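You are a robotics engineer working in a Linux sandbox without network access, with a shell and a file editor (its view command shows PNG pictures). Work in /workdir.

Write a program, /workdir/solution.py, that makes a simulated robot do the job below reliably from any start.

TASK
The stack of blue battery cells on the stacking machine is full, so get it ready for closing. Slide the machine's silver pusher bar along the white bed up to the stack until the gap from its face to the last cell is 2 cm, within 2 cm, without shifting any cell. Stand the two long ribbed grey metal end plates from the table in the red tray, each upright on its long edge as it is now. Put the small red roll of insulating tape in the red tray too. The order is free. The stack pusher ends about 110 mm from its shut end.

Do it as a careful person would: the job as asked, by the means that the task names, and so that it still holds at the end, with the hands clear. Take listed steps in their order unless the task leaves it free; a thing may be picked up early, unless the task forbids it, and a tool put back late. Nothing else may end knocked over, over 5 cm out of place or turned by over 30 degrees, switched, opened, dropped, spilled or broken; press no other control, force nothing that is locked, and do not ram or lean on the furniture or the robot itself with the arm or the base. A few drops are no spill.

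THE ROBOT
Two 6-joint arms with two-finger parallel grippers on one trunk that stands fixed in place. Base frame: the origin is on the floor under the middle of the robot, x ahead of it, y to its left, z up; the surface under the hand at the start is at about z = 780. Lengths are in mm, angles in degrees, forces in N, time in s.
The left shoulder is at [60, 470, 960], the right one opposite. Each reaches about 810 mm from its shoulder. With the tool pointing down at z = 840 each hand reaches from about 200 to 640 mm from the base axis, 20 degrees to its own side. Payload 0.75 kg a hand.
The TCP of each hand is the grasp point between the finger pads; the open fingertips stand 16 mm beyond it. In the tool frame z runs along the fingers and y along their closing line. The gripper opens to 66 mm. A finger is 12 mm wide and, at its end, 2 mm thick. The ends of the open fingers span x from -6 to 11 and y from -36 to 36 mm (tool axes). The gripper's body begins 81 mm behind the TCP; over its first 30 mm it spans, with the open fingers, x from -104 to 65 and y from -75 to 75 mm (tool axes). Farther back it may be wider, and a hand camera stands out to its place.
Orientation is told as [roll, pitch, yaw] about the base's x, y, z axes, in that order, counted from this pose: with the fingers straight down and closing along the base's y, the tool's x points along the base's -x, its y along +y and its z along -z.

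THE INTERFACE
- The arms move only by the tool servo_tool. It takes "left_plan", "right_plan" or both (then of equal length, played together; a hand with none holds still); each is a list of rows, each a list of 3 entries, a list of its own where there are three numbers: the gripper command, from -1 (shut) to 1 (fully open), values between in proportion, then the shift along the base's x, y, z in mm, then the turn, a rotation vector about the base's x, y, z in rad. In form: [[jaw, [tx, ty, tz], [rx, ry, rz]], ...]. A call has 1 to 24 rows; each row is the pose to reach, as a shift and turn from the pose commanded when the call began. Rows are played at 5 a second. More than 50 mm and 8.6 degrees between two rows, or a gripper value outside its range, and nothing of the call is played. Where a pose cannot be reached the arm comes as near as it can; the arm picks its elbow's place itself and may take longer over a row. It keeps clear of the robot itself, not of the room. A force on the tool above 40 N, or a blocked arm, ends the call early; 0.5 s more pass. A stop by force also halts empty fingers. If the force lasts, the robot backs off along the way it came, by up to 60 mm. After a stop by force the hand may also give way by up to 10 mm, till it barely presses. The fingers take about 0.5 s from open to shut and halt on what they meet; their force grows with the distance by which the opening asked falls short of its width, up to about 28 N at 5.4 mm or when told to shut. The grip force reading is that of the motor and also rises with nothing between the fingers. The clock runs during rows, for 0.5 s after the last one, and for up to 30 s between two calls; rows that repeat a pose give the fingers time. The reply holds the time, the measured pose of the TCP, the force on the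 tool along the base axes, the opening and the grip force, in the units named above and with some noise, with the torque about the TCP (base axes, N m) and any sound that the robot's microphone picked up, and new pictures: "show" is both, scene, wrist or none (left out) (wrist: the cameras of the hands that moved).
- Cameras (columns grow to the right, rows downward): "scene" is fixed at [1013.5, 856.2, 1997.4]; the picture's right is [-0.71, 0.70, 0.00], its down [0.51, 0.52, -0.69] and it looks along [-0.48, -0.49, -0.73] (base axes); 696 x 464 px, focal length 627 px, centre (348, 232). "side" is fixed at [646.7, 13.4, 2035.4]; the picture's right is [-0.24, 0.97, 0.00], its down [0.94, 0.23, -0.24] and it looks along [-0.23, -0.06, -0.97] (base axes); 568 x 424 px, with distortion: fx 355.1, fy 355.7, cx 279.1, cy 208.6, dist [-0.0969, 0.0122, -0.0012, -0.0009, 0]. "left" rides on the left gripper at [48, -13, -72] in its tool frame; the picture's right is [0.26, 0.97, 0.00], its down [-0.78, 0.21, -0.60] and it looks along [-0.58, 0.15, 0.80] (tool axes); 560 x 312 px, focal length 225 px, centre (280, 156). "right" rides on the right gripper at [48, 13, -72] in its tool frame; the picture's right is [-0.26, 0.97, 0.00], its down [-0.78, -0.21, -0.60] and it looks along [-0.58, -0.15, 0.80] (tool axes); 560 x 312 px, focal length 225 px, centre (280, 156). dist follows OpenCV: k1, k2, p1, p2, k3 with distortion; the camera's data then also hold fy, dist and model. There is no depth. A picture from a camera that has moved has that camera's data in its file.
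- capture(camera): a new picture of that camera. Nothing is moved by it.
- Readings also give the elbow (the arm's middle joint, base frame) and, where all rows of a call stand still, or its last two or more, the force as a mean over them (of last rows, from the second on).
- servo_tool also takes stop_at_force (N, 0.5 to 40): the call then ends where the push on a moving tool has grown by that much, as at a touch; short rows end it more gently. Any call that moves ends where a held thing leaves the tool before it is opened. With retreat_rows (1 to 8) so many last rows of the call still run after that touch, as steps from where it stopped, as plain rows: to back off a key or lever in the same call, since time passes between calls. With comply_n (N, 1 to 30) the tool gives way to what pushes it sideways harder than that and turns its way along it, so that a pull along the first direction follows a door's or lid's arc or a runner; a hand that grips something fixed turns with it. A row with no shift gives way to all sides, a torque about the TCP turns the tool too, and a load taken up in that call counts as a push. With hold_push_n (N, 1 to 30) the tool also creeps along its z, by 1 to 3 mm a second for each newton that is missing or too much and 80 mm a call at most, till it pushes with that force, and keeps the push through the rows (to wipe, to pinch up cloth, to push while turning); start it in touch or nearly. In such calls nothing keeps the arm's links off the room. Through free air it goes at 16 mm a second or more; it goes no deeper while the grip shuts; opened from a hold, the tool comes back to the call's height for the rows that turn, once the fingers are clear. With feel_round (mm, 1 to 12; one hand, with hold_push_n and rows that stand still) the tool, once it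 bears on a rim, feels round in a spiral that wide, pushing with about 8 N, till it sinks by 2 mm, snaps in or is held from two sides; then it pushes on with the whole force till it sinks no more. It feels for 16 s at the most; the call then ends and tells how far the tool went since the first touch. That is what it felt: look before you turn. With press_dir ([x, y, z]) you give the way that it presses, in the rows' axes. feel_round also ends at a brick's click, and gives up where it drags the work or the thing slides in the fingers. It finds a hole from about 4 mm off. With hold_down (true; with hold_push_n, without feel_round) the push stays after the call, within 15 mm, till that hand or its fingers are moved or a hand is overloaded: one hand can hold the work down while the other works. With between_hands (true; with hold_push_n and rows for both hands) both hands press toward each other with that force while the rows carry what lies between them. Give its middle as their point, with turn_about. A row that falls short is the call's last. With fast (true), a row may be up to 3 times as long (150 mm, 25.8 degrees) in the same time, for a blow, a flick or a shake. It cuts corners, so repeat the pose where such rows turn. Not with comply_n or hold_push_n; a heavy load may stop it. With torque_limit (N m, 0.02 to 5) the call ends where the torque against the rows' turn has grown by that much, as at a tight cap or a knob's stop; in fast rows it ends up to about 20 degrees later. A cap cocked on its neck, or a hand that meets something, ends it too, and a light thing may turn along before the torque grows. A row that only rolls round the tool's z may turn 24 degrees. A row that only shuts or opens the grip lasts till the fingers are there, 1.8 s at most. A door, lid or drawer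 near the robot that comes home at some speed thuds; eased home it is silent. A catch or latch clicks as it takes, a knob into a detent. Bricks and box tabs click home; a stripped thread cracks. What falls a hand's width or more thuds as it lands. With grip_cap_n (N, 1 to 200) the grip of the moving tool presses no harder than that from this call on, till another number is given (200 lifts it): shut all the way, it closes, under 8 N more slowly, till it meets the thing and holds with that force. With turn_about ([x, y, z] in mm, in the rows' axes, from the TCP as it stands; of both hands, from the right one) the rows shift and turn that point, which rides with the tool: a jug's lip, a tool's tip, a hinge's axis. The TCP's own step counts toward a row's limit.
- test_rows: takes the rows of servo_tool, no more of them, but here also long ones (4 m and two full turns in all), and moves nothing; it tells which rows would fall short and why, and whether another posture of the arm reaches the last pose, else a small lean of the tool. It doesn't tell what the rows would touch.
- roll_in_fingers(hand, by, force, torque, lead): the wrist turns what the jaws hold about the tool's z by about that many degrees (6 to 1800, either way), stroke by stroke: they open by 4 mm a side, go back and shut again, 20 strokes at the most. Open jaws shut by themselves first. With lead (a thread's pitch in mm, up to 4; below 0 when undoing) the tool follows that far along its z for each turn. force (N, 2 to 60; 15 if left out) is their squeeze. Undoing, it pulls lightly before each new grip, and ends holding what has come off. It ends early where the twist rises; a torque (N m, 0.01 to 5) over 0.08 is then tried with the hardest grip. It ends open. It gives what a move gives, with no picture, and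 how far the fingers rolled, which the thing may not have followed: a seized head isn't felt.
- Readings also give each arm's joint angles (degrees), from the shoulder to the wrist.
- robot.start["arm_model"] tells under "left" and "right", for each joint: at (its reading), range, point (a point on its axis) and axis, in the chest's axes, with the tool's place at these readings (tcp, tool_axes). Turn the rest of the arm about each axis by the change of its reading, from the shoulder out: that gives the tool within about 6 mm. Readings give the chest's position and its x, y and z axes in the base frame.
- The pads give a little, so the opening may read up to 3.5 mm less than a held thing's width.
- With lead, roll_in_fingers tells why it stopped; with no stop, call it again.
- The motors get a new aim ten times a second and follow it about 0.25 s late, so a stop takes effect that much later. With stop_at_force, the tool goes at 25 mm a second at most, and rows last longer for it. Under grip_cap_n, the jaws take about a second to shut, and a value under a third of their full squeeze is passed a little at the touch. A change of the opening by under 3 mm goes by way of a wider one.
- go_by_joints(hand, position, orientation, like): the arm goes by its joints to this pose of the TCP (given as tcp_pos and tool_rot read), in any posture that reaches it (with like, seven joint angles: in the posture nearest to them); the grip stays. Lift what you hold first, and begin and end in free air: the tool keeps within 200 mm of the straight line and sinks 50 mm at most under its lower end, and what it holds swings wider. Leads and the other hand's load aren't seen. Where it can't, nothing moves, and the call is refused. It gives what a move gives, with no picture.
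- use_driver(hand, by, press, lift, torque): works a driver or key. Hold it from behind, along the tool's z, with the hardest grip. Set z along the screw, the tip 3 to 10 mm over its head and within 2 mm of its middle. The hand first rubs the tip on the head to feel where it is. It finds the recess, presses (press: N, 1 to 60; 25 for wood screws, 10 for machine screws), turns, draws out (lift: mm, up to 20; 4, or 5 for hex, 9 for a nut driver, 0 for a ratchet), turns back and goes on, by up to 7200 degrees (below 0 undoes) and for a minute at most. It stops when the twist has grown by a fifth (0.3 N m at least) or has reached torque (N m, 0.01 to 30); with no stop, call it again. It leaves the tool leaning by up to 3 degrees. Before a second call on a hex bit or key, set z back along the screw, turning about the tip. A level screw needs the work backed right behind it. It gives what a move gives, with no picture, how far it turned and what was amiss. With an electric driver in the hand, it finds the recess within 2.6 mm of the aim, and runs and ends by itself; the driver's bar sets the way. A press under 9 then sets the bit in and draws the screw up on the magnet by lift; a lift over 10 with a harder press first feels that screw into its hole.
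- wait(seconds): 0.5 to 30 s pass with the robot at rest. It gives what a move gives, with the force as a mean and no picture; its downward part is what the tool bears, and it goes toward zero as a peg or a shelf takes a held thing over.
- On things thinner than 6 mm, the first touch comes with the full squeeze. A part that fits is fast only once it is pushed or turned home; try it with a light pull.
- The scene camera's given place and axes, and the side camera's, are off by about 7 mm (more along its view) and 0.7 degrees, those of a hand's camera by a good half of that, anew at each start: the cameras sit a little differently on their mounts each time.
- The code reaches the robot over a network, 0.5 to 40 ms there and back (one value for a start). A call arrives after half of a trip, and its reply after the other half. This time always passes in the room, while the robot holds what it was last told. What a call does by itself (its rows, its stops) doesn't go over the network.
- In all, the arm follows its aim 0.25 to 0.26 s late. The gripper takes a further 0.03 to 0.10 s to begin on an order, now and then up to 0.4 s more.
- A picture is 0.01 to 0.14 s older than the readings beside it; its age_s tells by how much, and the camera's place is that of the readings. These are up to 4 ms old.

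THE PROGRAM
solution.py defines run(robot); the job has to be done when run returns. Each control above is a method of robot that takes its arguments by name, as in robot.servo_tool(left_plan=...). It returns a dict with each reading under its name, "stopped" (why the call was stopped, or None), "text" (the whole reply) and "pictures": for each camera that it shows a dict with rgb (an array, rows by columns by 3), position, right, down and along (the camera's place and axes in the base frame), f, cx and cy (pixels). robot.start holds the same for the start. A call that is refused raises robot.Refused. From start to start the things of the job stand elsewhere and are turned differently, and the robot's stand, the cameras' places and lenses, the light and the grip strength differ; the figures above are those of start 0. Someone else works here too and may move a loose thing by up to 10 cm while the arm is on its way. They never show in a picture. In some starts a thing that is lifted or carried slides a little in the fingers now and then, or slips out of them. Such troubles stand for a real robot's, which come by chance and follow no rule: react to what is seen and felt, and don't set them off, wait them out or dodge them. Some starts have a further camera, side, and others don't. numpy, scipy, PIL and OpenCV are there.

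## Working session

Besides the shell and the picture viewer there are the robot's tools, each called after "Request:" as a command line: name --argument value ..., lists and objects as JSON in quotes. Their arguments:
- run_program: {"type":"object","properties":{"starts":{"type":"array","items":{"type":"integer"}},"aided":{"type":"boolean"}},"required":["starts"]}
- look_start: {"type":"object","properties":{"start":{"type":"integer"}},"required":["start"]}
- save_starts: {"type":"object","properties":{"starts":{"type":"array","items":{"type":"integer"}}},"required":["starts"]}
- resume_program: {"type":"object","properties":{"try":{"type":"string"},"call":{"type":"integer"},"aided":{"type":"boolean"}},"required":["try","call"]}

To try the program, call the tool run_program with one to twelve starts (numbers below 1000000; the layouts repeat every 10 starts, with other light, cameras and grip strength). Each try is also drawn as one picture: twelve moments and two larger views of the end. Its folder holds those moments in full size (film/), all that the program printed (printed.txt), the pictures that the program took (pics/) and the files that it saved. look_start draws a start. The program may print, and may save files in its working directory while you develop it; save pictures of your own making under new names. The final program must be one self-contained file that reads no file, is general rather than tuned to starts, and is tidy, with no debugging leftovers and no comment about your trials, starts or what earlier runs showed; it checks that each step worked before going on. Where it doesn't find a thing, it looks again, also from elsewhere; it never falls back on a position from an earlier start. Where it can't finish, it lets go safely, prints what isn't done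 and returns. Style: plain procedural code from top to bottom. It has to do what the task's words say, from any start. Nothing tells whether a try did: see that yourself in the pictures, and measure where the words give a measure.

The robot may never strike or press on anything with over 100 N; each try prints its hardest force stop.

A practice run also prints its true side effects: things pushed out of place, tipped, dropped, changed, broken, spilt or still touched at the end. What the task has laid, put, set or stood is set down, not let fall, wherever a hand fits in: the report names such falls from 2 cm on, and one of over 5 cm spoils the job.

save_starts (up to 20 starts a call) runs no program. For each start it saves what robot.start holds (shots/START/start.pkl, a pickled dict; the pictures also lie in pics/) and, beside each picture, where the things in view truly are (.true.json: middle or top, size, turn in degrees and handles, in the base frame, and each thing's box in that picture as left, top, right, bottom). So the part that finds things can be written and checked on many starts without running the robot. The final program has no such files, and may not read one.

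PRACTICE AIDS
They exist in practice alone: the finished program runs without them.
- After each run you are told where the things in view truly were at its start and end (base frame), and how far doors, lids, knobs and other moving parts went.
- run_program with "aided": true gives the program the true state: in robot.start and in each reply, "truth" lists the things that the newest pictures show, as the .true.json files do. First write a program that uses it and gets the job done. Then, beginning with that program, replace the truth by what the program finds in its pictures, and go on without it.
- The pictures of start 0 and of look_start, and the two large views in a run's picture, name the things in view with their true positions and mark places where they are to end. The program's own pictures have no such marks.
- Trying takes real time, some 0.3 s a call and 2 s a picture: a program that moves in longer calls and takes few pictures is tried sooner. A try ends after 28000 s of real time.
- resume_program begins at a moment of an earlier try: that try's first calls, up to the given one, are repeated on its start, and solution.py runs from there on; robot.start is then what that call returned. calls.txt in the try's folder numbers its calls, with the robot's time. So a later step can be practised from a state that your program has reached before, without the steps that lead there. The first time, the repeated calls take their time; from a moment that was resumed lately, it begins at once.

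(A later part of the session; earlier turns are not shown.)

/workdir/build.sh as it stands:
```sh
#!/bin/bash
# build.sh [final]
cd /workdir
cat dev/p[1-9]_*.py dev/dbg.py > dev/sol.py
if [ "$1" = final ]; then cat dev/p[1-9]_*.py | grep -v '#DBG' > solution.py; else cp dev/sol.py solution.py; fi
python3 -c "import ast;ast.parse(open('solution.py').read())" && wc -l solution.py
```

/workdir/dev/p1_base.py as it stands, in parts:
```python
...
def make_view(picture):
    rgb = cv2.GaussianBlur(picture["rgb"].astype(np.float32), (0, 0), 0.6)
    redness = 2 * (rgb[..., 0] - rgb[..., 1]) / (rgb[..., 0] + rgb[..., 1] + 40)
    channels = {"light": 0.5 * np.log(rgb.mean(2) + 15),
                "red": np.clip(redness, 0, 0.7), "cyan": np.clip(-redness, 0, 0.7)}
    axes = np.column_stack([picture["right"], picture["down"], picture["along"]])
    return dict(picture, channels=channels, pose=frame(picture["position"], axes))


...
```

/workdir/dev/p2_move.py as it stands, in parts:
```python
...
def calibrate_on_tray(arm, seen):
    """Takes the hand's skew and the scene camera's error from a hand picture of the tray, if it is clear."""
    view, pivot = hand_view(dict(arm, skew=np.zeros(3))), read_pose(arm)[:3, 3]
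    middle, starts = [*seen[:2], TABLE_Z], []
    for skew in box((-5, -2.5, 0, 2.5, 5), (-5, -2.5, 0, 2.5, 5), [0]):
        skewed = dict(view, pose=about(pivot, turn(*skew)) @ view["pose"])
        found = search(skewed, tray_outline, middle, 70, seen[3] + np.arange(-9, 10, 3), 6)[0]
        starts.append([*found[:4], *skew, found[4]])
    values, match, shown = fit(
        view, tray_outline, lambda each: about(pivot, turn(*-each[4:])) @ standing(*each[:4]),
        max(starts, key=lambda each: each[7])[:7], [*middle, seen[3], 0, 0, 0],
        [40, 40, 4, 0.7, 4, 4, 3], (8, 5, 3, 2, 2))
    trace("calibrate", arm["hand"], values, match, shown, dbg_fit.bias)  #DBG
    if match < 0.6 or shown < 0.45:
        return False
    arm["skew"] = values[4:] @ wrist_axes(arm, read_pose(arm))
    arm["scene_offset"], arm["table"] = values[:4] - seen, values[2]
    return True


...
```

View /workdir/pics/a.png

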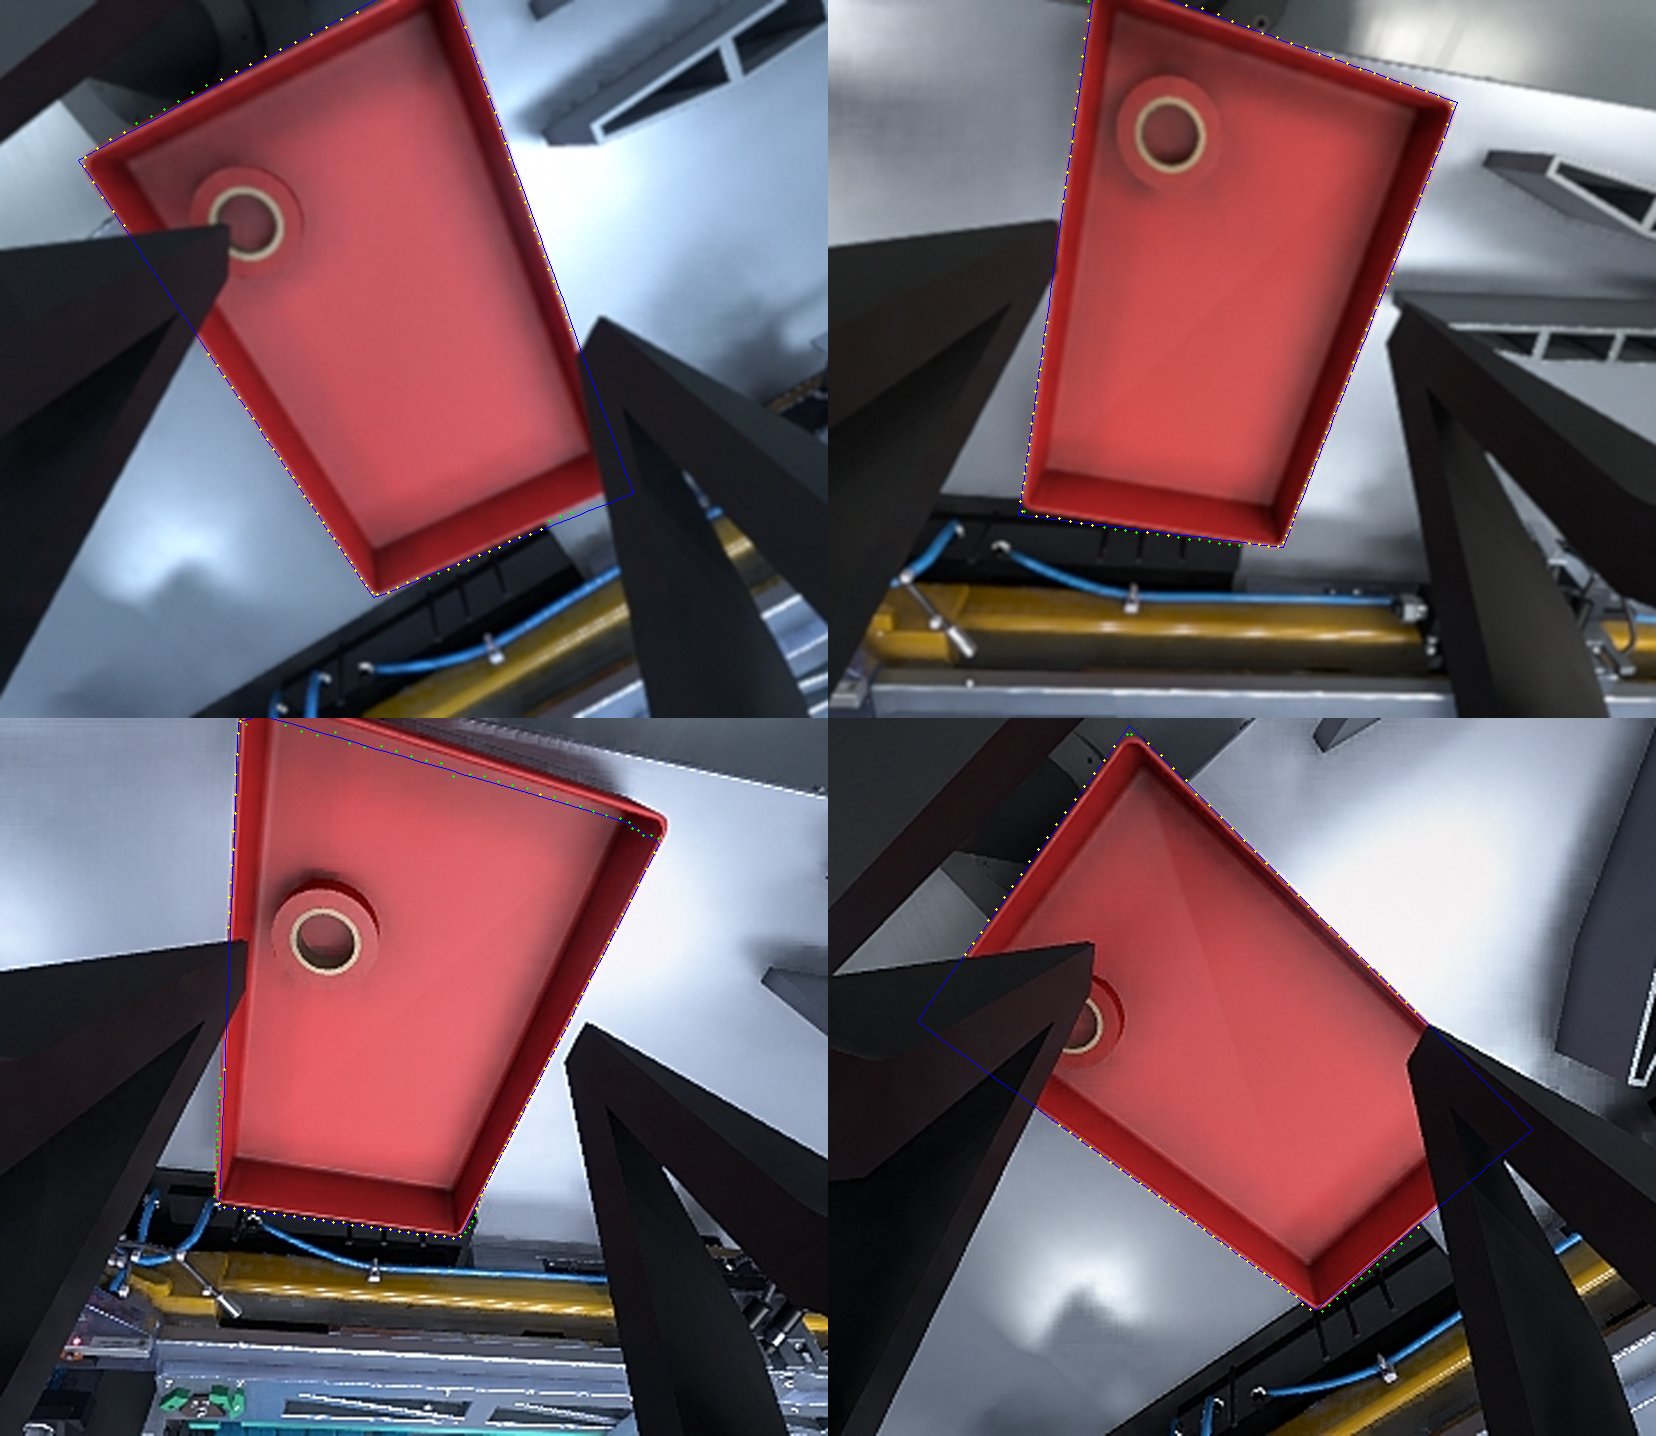

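```bash
cd /workdir && python3 - <<'E'
p='dev/p1_base.py'; s=open(p).read()
a=s.index("    redness = 2 *"); b=s.index("    axes = np.column_stack([picture")
s=s[:a]+'''    redness = (rgb[..., 0] - rgb[..., 1]) / 150
    channels = {"light": 0.5 * np.log(rgb.mean(2) + 15), "red": redness, "cyan": -redness}
'''+s[b:]
open(p,'w').write(s)
p='dev/p2_move.py'; s=open(p).read()
s=s.replace("[40, 40, 4, 0.7, 4, 4, 3], (8, 5, 3, 2, 2))","[40, 40, 4, 0.7, 4, 4, 3], (18, 12, 8, 5, 3, 2, 2))").replace("match < 0.6 or shown < 0.45","match < 0.75 or shown < 0.45")
open(p,'w').write(s)
E
./build.sh; python3 dev/t13.py '005_start[34]' '006*' '007*'
```

```text
999 solution.py
005_start3 [ -5. -10.2 0. ] sk[0.3 2.6 6.8] [-6.5 -7.4 -0.2] sk[0.5 3.2 6.8] [-6. -7.2 -0.4] sk[0.5 3.3 6.8] b0.0 
 close need [-4.1 -7.5 1.4]
005_start4 [-0.8 1.2 0.7] sk[ 0.7 -0.8 1.1] [2. 6. 1.1] sk[-0. -0.2 0.6] [2.7 5.8 1.2] sk[-0.1 -0.3 0.6] b0.2 
 close need [2.7 2.1 0.6] [1.1 2.2 1. ]
006_start1 [-7.9 2.9 4.7] sk[-2.8 -1.2 -0.8] [-5.3 0.6 2.9] sk[-2.9 -1.8 -0.6] [-6.7 0.6 2.8] sk[-3.1 -1.7 -0.7] b-0.1 
 close [-6.3 0.3 4.2] [-0.1 0.3] [-7. 1.1 4.5] [-0.1 0.5] need [-5.9 1.1 4.6] [-5.1 0.4 4.6]
006_start5 [2.6 1.3 1.2] sk[ 2.3 -1.7 0.5] [ 7.3 1.7 -0.7] sk[ 2.4 -1.7 -0.2] [ 6.7 2.1 -0.9] sk[ 2.4 -1.6 -0.2] b0.0 
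 close [4.6 3.4 0.2] [-0.1 -0.1] [ 3.8 3.2 -1. ] [-0.1 -0. ] need [2.8 2.2 1.7] [3.9 2.8 1.1]
007_start10 [-5.8 -5.3 -0.2] sk[-2.2 1.2 -1.5] [-3.7 -0.7 1.2] sk[-2.8 1.3 -2.1] [-3.6 -0.2 1.1] sk[-2.9 1.5 -2.1] b0.2 
 close [-0.5 -0.3 0.5] [-0.2 0. ] need [-2.8 -2.3 1.9] [-1.4 -1.5 1.3]
007_start2 [-2.7 1.4 -0.2] sk[-0.9 -0.5 -2.6] [-1.5 0.6 -0.6] sk[-1. -0.6 -2.6] [-1.2 0.4 -0.4] sk[-1. -0.6 -2.6] b-0.2 
 close [-0.7 0.4 0.9] [-0.2 0.2] [-1.6 0.9 1.1] [-0.2 0.3] need [-1.9 1.3 2.3] [-2.6 0.5 1.9]
007_start3 [ -4.1 -10.8 0. ] sk[0.2 2.5 6.7] [-6.2 -9.3 -0.6] sk[0.6 2.9 6.8] [-6.4 -8.2 -0.6] sk[0.6 3.2 6.7] b-0.0 
 close [-3.6 -7.4 0.1] [ 0.1 -0.1] [-2.8 -7.1 -0.5] [0.1 0. ] need [-5.2 -8.5 2.1] [-4.7 -7.7 2.2]
007_start6 [-2. 2.4 1.7] sk[-2.9 -0.7 1.6] [-1. 2.9 2. ] sk[-2.8 -0.9 2. ] [-0.9 2.4 2.1] sk[-2.8 -1. 2.1] b0.1 
 close [2.6 2.9 2.2] [ 0. -0.2] [1.9 2.4 2.2] [0. 0.] need [-0.1 3.1 3.2] [-0.1 1.9 2.6]
007_start7 [-0.6 -2.8 0.2] sk[ 3.1 -0.1 -1. ] [-1.8 0.3 0. ] sk[ 2.8 0.6 -1.4] [-0.9 0.1 -0. ] sk[ 2.8 0.5 -1.4] b0.2 
 close [ 0.7 -1.1 0.1] [ 0.1 -0.2] [-0.3 -1.3 -0. ] [ 0.2 -0.1] need [ 0.3 -1.5 1.6] [-1.1 -1.8 1.4]
007_start8 [-0.1 -8.6 0.9] sk[ 4.3 0.3 -1.5] [ 27.3 -12.4 5.9] sk[ 1.9 -0.3 -2.1] [ 27.3 -12.4 5.9] sk[ 1.9 -0.3 -2.1] b-0.2 
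 close [ 8.4 -8.1 1.5] [-0.4 0.1] [ 8.8 -6.4 2.8] [0.2 0.1] need [-1.7 -6.6 0.9] [-0.9 -6.2 1.7]
```

```bash
cd /workdir && cat build.sh && cat dev/p1_base.py
```

```text
#!/bin/bash
# build.sh [final]
cd /workdir
cat dev/p[1-9]_*.py dev/dbg.py > dev/sol.py
if [ "$1" = final ]; then cat dev/p[1-9]_*.py | grep -v '#DBG' > solution.py; else cp dev/sol.py solution.py; fi
python3 -c "import ast;ast.parse(open('solution.py').read())" && wc -l solution.py
"""Puts the tape and both end plates in the red tray and slides the pusher up to the cell stack.

Things are found by fitting their known outlines to the edges in a picture. Lengths are in mm,
angles in degrees, and poses are 4 x 4 matrices in the base frame. The frame of a thing lies in
the middle of its foot, with x along its length.
"""
import itertools

import cv2
import numpy as np
from scipy.spatial.transform import Rotation

# The robot.
TOOL_DOWN = np.diag([-1.0, 1.0, -1.0])
LEFT_SHOULDER = np.array([60, 470, 0])  # from the chest
UPPER_ARM, FOREARM, WRIST_TO_TCP = 306, 300, 200
FULL_OPENING = 66

# The things.
TABLE_Z = 780
TRAY_HALF = np.array([165, 100])
TRAY_HEIGHT, TRAY_WALL = 50, 4
PLATE_HALF = np.array([150, 13])
PLATE_HEIGHT = 72
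TAPE_RADIUS, TAPE_CORE, TAPE_HEIGHT = 31, 21, 19
TAPE_LANE, FIRST_PLATE_LANE, LANE_WIDTH = -52, 10, 56

# The machine. The stack's frame lies at the foot of the last cell's face, the pusher's at its own.
BED_HEIGHT = 94
PUSHER_FIN = np.array([-290, 81, 77])
WANTED_GAP = 20


class Trouble(Exception):
    """A step did not work."""


# ---------------------------------------------------------------- geometry

def turn(*rotation_vector):
    return Rotation.from_rotvec(rotation_vector, degrees=True).as_matrix()


def frame(position, axes):
    pose = np.eye(4)
    pose[:3, :3], pose[:3, 3] = axes, position
    return pose


def standing(x, y, z, yaw=0):
    return frame([x, y, z], turn(0, 0, yaw))


def tool_at(position, roll, pitch, yaw):
    axes = Rotation.from_euler("xyz", [roll, pitch, yaw], degrees=True).as_matrix()
    return frame(position, axes @ TOOL_DOWN)


def about(pivot, axes):
    return frame(pivot - axes @ pivot, axes)


def raised(pose, height):
    return standing(0, 0, height) @ pose


def apply(pose, points):
    return np.asarray(points, float) @ pose[:3, :3].T + pose[:3, 3]


def seen_from(pose, points):
    return (np.asarray(points, float) - pose[:3, 3]) @ pose[:3, :3]


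def heading(vector):
    return np.degrees(np.arctan2(vector[1], vector[0]))


def wrap(angle, period=360):
    return (angle + period / 2) % period - period / 2


def tilt_of(pose):
    return np.degrees(np.arccos(np.clip(pose[2, 2], -1, 1)))


def apart(first, second):
    return np.linalg.norm(first[:2, 3] - second[:2, 3])


def box(xs, ys, zs):
    return np.array(list(itertools.product(xs, ys, zs)), float)


def block(half, bottom, top):
    return box((-half[0], half[0]), (-half[1], half[1]), (bottom, top))


def ring(radius, z):
    angles = np.linspace(0, 2 * np.pi, 36, endpoint=False)
    return np.column_stack([radius * np.cos(angles), radius * np.sin(angles), np.full(36, z)])


PLATE_BODY = block(PLATE_HALF, 0, PLATE_HEIGHT)
TAPE_BODY = np.vstack([ring(TAPE_RADIUS, 0), ring(TAPE_RADIUS, TAPE_HEIGHT)])


# ---------------------------------------------------------------- outlines
# An outline gives, for each colour channel, short pieces of edge in the thing's frame as a camera
# at `eye` sees them. In the picture, the channel is stronger to the right of each piece.

def chain(corners, spacing):
    pieces = []
    for start, end in zip(corners[:-1], corners[1:]):
        count = max(1, round(np.linalg.norm(np.subtract(end, start)) / spacing))
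        line = np.linspace(start, end, count + 1)
        pieces += zip(line[:-1], line[1:])
    return np.array(pieces)


def loop(corners, spacing):
    return chain([*corners, corners[0]], spacing)


def silhouette(corners, eye, spacing):
    flat = (corners - eye)[:, :2] / (eye[2] - corners[:, 2:])
    order = cv2.convexHull(flat.astype(np.float32), clockwise=True, returnPoints=False)
    return loop(corners[order.ravel()], spacing)


def tray_outline(eye):
    return {"red": silhouette(block(TRAY_HALF, 3, TRAY_HEIGHT), eye, 8)}


def tape_outline(eye):
    """The cardboard core of the tape, which also shows against the red tray."""
    return {"red": loop(ring(TAPE_CORE, TAPE_HEIGHT), 9)}


def whole_tape_outline(eye):
    return {"red": np.vstack([tape_outline(eye)["red"], silhouette(TAPE_BODY, eye, 9)])}


def plate_outline(eye):
    """The five dark pockets between the ribs of an upright end plate."""
    pockets = [(-147, -81.4, -6, 10), (-74.5, -28.5, 10, 10), (-23, 23, 10, 10),
               (28.5, 74.5, 10, 10), (81.4, 147, 10, -6)]
    z = PLATE_HEIGHT
    return {"light": np.vstack([loop([(x0, -10, z), (x1, -10, z), (x1, y1, z), (x0, y0, z)], 5)
                                for x0, x1, y0, y1 in pockets])}


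def stack_outline(eye):
    """The free face of the last blue cell, the cells' ends, and the green strip along the bed."""
    return {"cyan": np.vstack([chain([(-100, 0, 0), (150, 0, 0), (150, 0, 95), (150, -130, 95)], 6),
                               chain([(-146, 0, 95), (-146, -130, 95)], 6),
                               chain([(-159, -130, 29), (-159, 50, 29)], 6)])}


def pusher_outline(eye):
    """The pusher's black pad with its bright bolt, and the edge of the silver bar behind it."""
    bolt = apply(frame([-147, 22, 55], turn(0, -50, 0)), ring(6.8, 0)[::-3])
    return {"light": np.vstack([chain([(-146, 10, 30), (-146, 10, 46)], 2), loop(bolt, 4),
                                chain([(-141, 10, 70), (-141, 10, 94), (-117, 10, 94), (-117, 30, 94)], 4),
                                chain([(120, 35, 91), (-40, 35, 91)], 16)])}


def finger_outline(eye):
    """The ends of the fully open fingers, in the tool frame."""
    edge = np.array([[-15, 3.7, -20], [-2.3, 0.2, 15], [7.5, 0.2, 15], [7.5, 2, 15], [13.4, 15.5, -15]])
    edge[:, 1] += FULL_OPENING / 2
    return {"light": np.vstack([chain(edge * [1, -1, 1], 2), chain(edge[::-1], 2)])}


# ---------------------------------------------------------------- pictures

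def make_view(picture):
    rgb = cv2.GaussianBlur(picture["rgb"].astype(np.float32), (0, 0), 0.6)
    redness = (rgb[..., 0] - rgb[..., 1]) / 150
    channels = {"light": 0.5 * np.log(rgb.mean(2) + 15), "red": redness, "cyan": -redness}
    axes = np.column_stack([picture["right"], picture["down"], picture["along"]])
    return dict(picture, channels=channels, pose=frame(picture["position"], axes))


def project(view, points):
    local = seen_from(view["pose"], points)
    depth = np.maximum(local[..., 2], 1.0)
    x, y = local[..., 0] / depth, local[..., 1] / depth
    if view.get("dist") is not None:
        k1, k2, p1, p2, k3 = view["dist"]
        rr = x * x + y * y
        gain = 1 + rr * (k1 + rr * (k2 + rr * k3))
        x, y = (x * gain + 2 * p1 * x * y + p2 * (rr + 2 * x * x),
                y * gain + 2 * p2 * x * y + p1 * (rr + 2 * y * y))
    pixels = np.stack([view["cx"] + view["f"] * x, view["cy"] + view.get("fy", view["f"]) * y], -1)
    return np.clip(pixels - 0.5, -9999, 9999)


def sample(view, channel, pixels):
    return cv2.remap(view["channels"][channel], pixels.astype(np.float32), None, cv2.INTER_LINEAR,
                     borderValue=np.nan)


def blank_out(view, corners):
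    """Marks the part of the picture that a convex body covers as unseen."""
    covered = np.zeros(view["rgb"].shape[:2], np.uint8)
    cv2.fillConvexPoly(covered, cv2.convexHull(project(view, corners).round().astype(np.int32)), 1)
    for image in view["channels"].values():
        image[covered > 0] = np.nan


def search(view, outline, centre, reach, yaws, cell, count=1):
    """Tries an outline all over a level area. Gives the best places as rows of x, y, z, yaw, score."""
    eye, centre = view["pose"][:3, 3], np.asarray(centre, float)
    poses = [standing(*centre, yaw) for yaw in yaws]
    shapes = [{channel: apply(pose, edges) for channel, edges in outline(seen_from(pose, eye)).items()}
              for pose in poses]
    level = max(edges[..., 2].max() for edges in shapes[0].values())
    for shape in shapes:
        for channel, edges in shape.items():
            on_level = eye + (edges - eye) * (level - eye[2]) / (edges[..., 2:] - eye[2])
            shape[channel] = (on_level - centre)[..., :2] / cell
    rim = 2 + int(max(abs(edges).max() for shape in shapes for edges in shape.values()))
    nx, ny = (np.broadcast_to(reach, 2) / cell).astype(int)
    x, y = np.mgrid[-nx - rim:nx + rim + 1, -ny - rim:ny + rim + 1] * cell
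    pixels = project(view, np.dstack([centre[0] + x, centre[1] + y, np.full(x.shape, level)]))
    scores = np.zeros((len(yaws), 2 * nx + 1, 2 * ny + 1), np.float32)
    for channel in shapes[0]:
        slope = np.nan_to_num(np.gradient(cv2.GaussianBlur(sample(view, channel, pixels), (3, 3), 0.6)))
        slope /= np.hypot(np.hypot(*slope), 0.03)
        for score, shape in zip(scores, shapes):
            along = shape[channel][:, 1] - shape[channel][:, 0]
            normals = along[:, ::-1] * [1, -1] / (np.linalg.norm(along, axis=1, keepdims=True) + 1e-9)
            normals /= len(normals) * len(shape)
            for (i, j), (a, b) in zip(shape[channel].mean(1).round().astype(int) + rim, normals.tolist()):
                window = slope[:, i:i + 2 * nx + 1, j:j + 2 * ny + 1]
                score += a * window[0] + b * window[1]
    best, found = scores.max(0), []
    for _ in range(count):
        i, j = np.unravel_index(best.argmax(), best.shape)
        found.append([centre[0] + (i - nx) * cell, centre[1] + (j - ny) * cell, centre[2],
                      yaws[scores[:, i, j].argmax()], best[i, j]])
        cv2.circle(best, (int(j), int(i)), int(15 / cell), -1, -1)
    return np.array(found)


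def sweep(view, outline, pose, shifts):
    """Tries an outline at shifts from a pose, in that pose's axes. Gives the best shift and its score."""
    (channel, edges), = outline(None).items()
    ends = project(view, apply(pose, edges + shifts[:, None, None]))
    along = ends[:, :, 1] - ends[:, :, 0]
    across = 2.5 * along[..., ::-1] * [-1, 1] / (np.linalg.norm(along, axis=2, keepdims=True) + 1e-9)
    rise = sample(view, channel, ends.mean(2) + across) - sample(view, channel, ends.mean(2) - across)
    scores = np.clip(np.nan_to_num(rise) / 0.3, -1, 1).mean(1)
    return shifts[scores.argmax()], scores.max()


def find_edges(view, channel, edges, reach):
    """Looks across each piece of edge. Gives the pixel found, the normal, the contrast and if it shows."""
    ends, middle = project(view, edges), project(view, edges.mean(1))
    along = ends[:, 1] - ends[:, 0]
    normals = along[:, ::-1] * [-1, 1] / (np.linalg.norm(along, axis=1, keepdims=True) + 1e-9)
    steps = np.arange(-reach - 1, reach + 1.1, 0.25)
    profile = sample(view, channel, middle[:, None] + steps[:, None] * normals[:, None])
    rise = np.nan_to_num(profile[:, 8:] - profile[:, :-8])
    best = (rise * (1 - 0.5 * (steps[4:-4] / max(reach, 5)) ** 2)).argmax(1)
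    return (middle + steps[best + 4, None] * normals, normals, rise.max(1),
            np.isfinite(profile[:, len(steps) // 2]))


def fit(view, outline, place, start, mean, spread, reaches):
    """Adjusts the values, kept near their mean, till the outline at place(values) lies on the edges.

    One more value stands for the pixels by which blur displaces all edges. Gives the values,
    the share of the shown outline that matches, and the share that shows.
    """
    values, mean = np.append(start, 0.0), np.append(mean, 0)
    prior = np.diag(1 / np.square([*spread, 0.5]))
    for reach in reaches:
        pose = place(values[:-1])
        shape = outline(seen_from(pose, view["pose"][:3, 3]))
        points = np.vstack(list(shape.values())).mean(1)
        measured = [find_edges(view, channel, apply(pose, edges), reach) for channel, edges in shape.items()]
        found, normals, contrast, shown = map(np.concatenate, zip(*measured))
        clear = contrast > 0.045
        for _ in range(3):
            nudged = np.vstack([values, values + 0.01 * np.eye(len(values))])
            pixels = project(view, [apply(place(each[:-1]), points) for each in nudged])
            misses = ((pixels - found) * normals).sum(2) + nudged[:, -1:]
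            slopes = (misses[1:] - misses[0]) / 0.01
            weighted = slopes * clear / (1 + (3 * misses[0] / reach) ** 2) ** 2 / (reach / 2) ** 2
            values -= np.linalg.solve(weighted @ slopes.T + prior,
                                      weighted @ misses[0] + prior @ (values - mean))
    matches = clear & shown & (abs(misses[0]) < 1.3)
    dbg_fit(view, found, matches, shown); dbg_fit.bias = values[-1]  #DBG
    return values[:-1], matches.sum() / max(shown.sum(), 1), shown.mean()
```

```bash
cd /workdir && cat dev/p2_move.py
```

```text
# ---------------------------------------------------------------- moving

def new_arm(robot, hand):
    """What is known of an arm. `skew` turns the read tool to the true one; `mount` shifts its camera."""
    side = 1 if hand == "left" else -1
    arm = {"robot": robot, "hand": hand, "side": side, "reply": robot.start, "opening": FULL_OPENING,
           "shoulder": robot.start["chest position"] + LEFT_SHOULDER * [1, side, 1],
           "skew": np.zeros(3), "mount": None, "scene_offset": None, "load": None}
    arm["aim"] = read_pose(arm)
    return arm


def reading(arm, name):
    return arm["reply"][f"{arm['hand']}_{name}"]


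def read_pose(arm):
    return tool_at(reading(arm, "tcp_pos"), *reading(arm, "tool_rot"))


def wrist_axes(arm, pose):
    """Axes that follow the wrist, but not the turning of its last joint."""
    wrist = apply(pose, [0, 0, -WRIST_TO_TCP]) - arm["shoulder"]
    x = np.cross([-wrist[1], wrist[0], 0], pose[:3, 2])
    x /= np.linalg.norm(x)
    return np.column_stack([x, np.cross(pose[:3, 2], x), pose[:3, 2]])


def true_pose(arm):
    pose = read_pose(arm)
    return about(pose[:3, 3], turn(*wrist_axes(arm, pose) @ arm["skew"])) @ pose


def as_read(arm, pose):
    return about(pose[:3, 3], turn(*-wrist_axes(arm, pose) @ arm["skew"])) @ pose


def bearing(arm, point):
    return heading(point - arm["shoulder"])


def tool_angles(arm, pose):
    """Roll, pitch and yaw, with the yaw counted the way that the last joint can turn."""
    roll, pitch, yaw = Rotation.from_matrix(pose[:3, :3] @ TOOL_DOWN).as_euler("xyz", degrees=True)
    ahead = bearing(arm, pose[:3, 3])
    return np.array([roll, pitch, ahead + wrap(yaw - ahead)])


def reachable(arm, pose, spare=0):
    pose = as_read(arm, pose)
    wrist = apply(pose, [0, 0, -WRIST_TO_TCP]) - arm["shoulder"]
    span, outward = np.linalg.norm(wrist), np.linalg.norm(wrist[:2])
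    if outward < 150 or span > UPPER_ARM + FOREARM - 10 - spare:
        return False
    droop = np.arccos((FOREARM ** 2 + span ** 2 - UPPER_ARM ** 2) / (2 * FOREARM * span))
    rise = np.arctan2(wrist[2], outward) - droop
    forearm = np.append(np.cos(rise) * wrist[:2] / outward, np.sin(rise))
    bend = np.degrees(np.arccos(forearm @ pose[:3, 2]))
    return 15 < bend < 121 and abs(tool_angles(arm, pose)[2] - heading(wrist)) < 155


def play(arm, aim, speed=1.0, **options):
    """Sends the hand straight to a pose as the motors read it. Tells whether nothing stopped it."""
    start, end = (np.append(pose[:3, 3], tool_angles(arm, pose)) for pose in (arm["aim"], aim))
    length = max(np.linalg.norm((end - start)[:3]) / 40, np.linalg.norm((end - start)[3:]) / 7)
    line = np.linspace(start, end, max(1, int(np.ceil(length / speed))) + 1)[1:]
    jaw = 2 * arm["opening"] / FULL_OPENING - 1
    for part in np.array_split(line, (len(line) + 23) // 24):
        poses = [tool_at(row[:3], *row[3:]) for row in part]
        rows = [[jaw, (pose - arm["aim"])[:3, 3].tolist(),
                 Rotation.from_matrix(pose[:3, :3] @ arm["aim"][:3, :3].T).as_rotvec().tolist()]
                for pose in poses]
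        arm["reply"] = arm["robot"].servo_tool(**{arm["hand"] + "_plan": rows}, **options)
        if arm["reply"]["stopped"] or "out of reach" in arm["reply"]["text"]:
            arm["aim"] = read_pose(arm)
            return False
        arm["aim"] = poses[-1]
    return True


def move(arm, pose, speed=1.0):
    if not play(arm, as_read(arm, pose), speed):
        raise Trouble(f"the {arm['hand']} arm was stopped: {arm['reply']['stopped'] or 'out of reach'}")


def set_jaws(arm, opening, **options):
    """Moves the fingers alone. Gives the opening that they come to."""
    arm["opening"] = opening
    play(arm, arm["aim"], **options)
    return reading(arm, "opening")


def travel(arm, pose):
    """Takes the empty hand to a pose by a way that passes over the things on the table."""
    safe_z = TABLE_Z + PLATE_HEIGHT + 70
    here = true_pose(arm)
    if here[2, 3] < safe_z - 15:
        move(arm, raised(here, safe_z - here[2, 3]), 0.6)
    arm["opening"] = FULL_OPENING
    move(arm, raised(pose, max(0, safe_z - pose[2, 3])))
    if pose[2, 3] < safe_z:
        move(arm, pose)


def creep(arm, pose, stride=12, most_lead=12):
    """Goes to a pose in strides, each making up for what the soft joints fell short by.

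    On the way down it ends where the hand bears on something. Gives how far above the pose it ended.
    """
    goal, start = as_read(arm, pose), read_pose(arm)[:3, 3]
    strides = max(1, int(np.ceil(abs(goal[:3, 3] - start).max() / stride)))
    line = np.linspace(start, goal[:3, 3], strides + 1)[1:]
    if np.linalg.norm(goal[:2, 3] - start[:2]) < 25:
        line[:, :2] = goal[:2, 3]
    for point in (*line, *line[[-1] * 4]):
        here = read_pose(arm)[:3, 3]
        bearing_on = goal[2, 3] < start[2] - 1 and reading(arm, "wrist_force")[2] > 18
        if abs(goal[:3, 3] - here).max() < 1.2 or bearing_on:
            break
        lead = np.clip(arm["aim"][:3, 3] - here, [-most_lead, -most_lead, -12], [most_lead, most_lead, 25])
        if not play(arm, frame(point + lead, goal[:3, :3]), 0.2):
            raise Trouble(f"the {arm['hand']} hand was stopped: {arm['reply']['stopped'] or 'out of reach'}")
    return read_pose(arm)[2, 3] - goal[2, 3]


def park(arm):
    travel(arm, tool_at(arm["shoulder"] + [230, -40 * arm["side"], 140], 0, 0, 0))


# ---------------------------------------------------------------- looking

def calibrate_mount(arm):
    """Finds how the hand camera sits on its mount from where the open fingers show."""
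    view, tool = make_view(arm["reply"]["pictures"][arm["hand"]]), read_pose(arm)
    steps = np.arange(-13.5, 14, 1.5)
    start = -sweep(view, finger_outline, tool, box(steps, steps, steps))[0]
    mount, match, _ = fit(view, finger_outline, lambda shift: tool @ standing(*-shift),
                          start, np.zeros(3), [6, 6, 6], (3, 2))
    trace("mount", arm["hand"], mount, match)  #DBG
    if match > 0.7:
        arm["mount"] = mount


def hand_view(arm):
    """The newest picture of a hand camera, with its true place and without the fingers."""
    view, tool = make_view(arm["reply"]["pictures"][arm["hand"]]), true_pose(arm)
    view["pose"] = tool @ standing(*arm["mount"]) @ np.linalg.inv(read_pose(arm)) @ view["pose"]
    finger = np.vstack([box((-3, 8), (-0.5, 3), [16]), box((-22, 18), (1, 26), [-38])])
    knuckle = box((-22, 19), (18, 75), (-24, -38))
    for part, side in itertools.product((finger, knuckle), (-1, 1)):
        blank_out(view, apply(tool, (part + [0, reading(arm, "opening") / 2, 0]) * [1, side, 1]))
    return view


def look(arm):
    play(arm, arm["aim"], show="wrist")
    if arm["mount"] is None:
        calibrate_mount(arm)
    if arm["mount"] is None:
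        raise Trouble(f"the {arm['hand']} camera does not show the fingers clearly")
    return hand_view(arm)


def look_at(arm, point, distance, yaw):
    """Takes a picture, from as steeply above as the arm can, with the point between the fingers."""
    toward = np.array([-0.55, 0.15 * arm["side"], 0.82])
    for pitch in range(20, -41, -5):
        pose = tool_at(point, 0, pitch, yaw) @ standing(*-distance * toward)
        if reachable(arm, pose, 15):
            travel(arm, pose)
            return look(arm)
    raise Trouble(f"the {arm['hand']} hand cannot get a view of {np.round(point)}")


def refine(arm, view, outline, start, reaches):
    """Fits x, y, z and yaw of a level thing, and a rest of the hand's skew, to a hand picture."""
    pivot = true_pose(arm)[:3, 3]
    start = np.append(start[:4], [0, 0, 0])
    return fit(view, outline, lambda values: about(pivot, turn(*-values[4:])) @ standing(*values[:4]),
               start, start, (20, 20, 3, 10, 1, 1, 0.3), reaches)


def fixed_view(robot, camera="scene"):
    return make_view(robot.capture(camera=camera)["pictures"][camera])


def watch_tray(robot, world):
    """The tray's x, y, z and yaw as the scene camera has them now."""
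    view, last = fixed_view(robot), world["scene_tray"]
    if last is None:
        found = search(view, tray_outline, [400, 0, TABLE_Z], (250, 600), np.arange(0, 180, 3), 5)[0]
    else:
        found = search(view, tray_outline, last[:3], 200, last[3] + np.arange(-90, 90, 3), 5)[0]
        unmoved = search(view, tray_outline, last[:3], 0, last[3:], 5)[0]
        trace("watch", found, unmoved)  #DBG
        if found[4] < max(unmoved[4] + 0.06, 0.35):
            return last
    if found[4] < 0.35:
        raise Trouble("the red tray is not in view")
    spread = [20, 20, 15 if last is None else 0.1, 5]
    world["scene_tray"] = fit(view, tray_outline, lambda values: standing(*values),
                              found[:4], found[:4], spread, (4, 2, 2))[0]
    trace("scene tray", world["scene_tray"], found[4])  #DBG
    return world["scene_tray"]


def calibrate_on_tray(arm, seen):
    """Takes the hand's skew and the scene camera's error from a hand picture of the tray, if it is clear."""
    view, pivot = hand_view(dict(arm, skew=np.zeros(3))), read_pose(arm)[:3, 3]
    middle, starts = [*seen[:2], TABLE_Z], []
    for skew in box((-5, -2.5, 0, 2.5, 5), (-5, -2.5, 0, 2.5, 5), [0]):
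        skewed = dict(view, pose=about(pivot, turn(*skew)) @ view["pose"])
        found = search(skewed, tray_outline, middle, 70, seen[3] + np.arange(-9, 10, 3), 6)[0]
        starts.append([*found[:4], *skew, found[4]])
    values, match, shown = fit(
        view, tray_outline, lambda each: about(pivot, turn(*-each[4:])) @ standing(*each[:4]),
        max(starts, key=lambda each: each[7])[:7], [*middle, seen[3], 0, 0, 0],
        [40, 40, 4, 0.7, 4, 4, 3], (18, 12, 8, 5, 3, 2, 2))
    trace("calibrate", arm["hand"], values, match, shown, dbg_fit.bias)  #DBG
    if match < 0.75 or shown < 0.45:
        return False
    arm["skew"] = values[4:] @ wrist_axes(arm, read_pose(arm))
    arm["scene_offset"], arm["table"] = values[:4] - seen, values[2]
    return True


def survey_tray(arm, world):
    """Looks along the tray from above. Gives its pose and the picture."""
    for swing in (0, -20, 20, -50):
        seen = watch_tray(arm["robot"], world)
        middle = np.array([*seen[:2], TABLE_Z + TRAY_HEIGHT])
        ahead = bearing(arm, middle)
        look_at(arm, middle, 240, ahead + wrap(seen[3] - ahead, 180) + swing)
        if np.allclose(watch_tray(arm["robot"], world), seen, atol=2) and calibrate_on_tray(arm, seen):
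            return tray_pose(arm, world), hand_view(arm)
    raise Trouble(f"the {arm['hand']} camera does not find the tray")


def tray_pose(arm, world):
    """The tray's pose now, turned so that its y points to the side that the left arm reaches best."""
    tray = standing(*watch_tray(arm["robot"], world) + arm["scene_offset"])
    if world["plate_side"] is None:
        world["plate_side"] = tray[:3, 1] * np.sign(seen_from(tray, LEFT_SHOULDER)[1])
    return tray if tray[:3, 1] @ world["plate_side"] > 0 else tray @ standing(0, 0, 0, 180)


def in_tray(tray, point):
    return (abs(seen_from(tray, point)[:2]) < TRAY_HALF).all()


def find_tape(arm, view, tray, near, reach):
    """The pose of the tape lying on the table or in the tray, or None."""
    for found in search(view, tape_outline, [*near[:2], arm["table"]], reach, [0], 2, 3):
        found[2] += TRAY_WALL * in_tray(tray, found[:3])
        values, match, shown = refine(arm, view, tape_outline, found, (6, 3, 2))
        trace("tape", found, values, match, shown)  #DBG
        if found[4] > 0.5 and match > 0.8 and shown > 0.5:
            return standing(*values[:3])
    return None


def find_plates(arm, view, near, reach, yaws=range(0, 360, 2), floor=0):
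    """The poses of the upright end plates in a hand picture, the clearest first."""
    fits = []
    for found in search(view, plate_outline, [*near[:2], arm["table"] + floor], reach, yaws, 2, 14):
        if found[4] > 0.2:
            values, match, shown = refine(arm, view, plate_outline, found, (3, 2, 2))
            if match > 0.62: trace("plate?", found, values, match, shown)  #DBG
            if match > 0.76 and shown > 0.5:
                fits.append((match * np.sqrt(shown), standing(*values[:4])))
    plates = []
    for _, plate in sorted(fits, key=lambda each: -each[0]):
        if all((abs(seen_from(other, plate[:3, 3])[:2]) > [290, 20]).any() for other in plates):
            plates.append(plate)
    return plates
```

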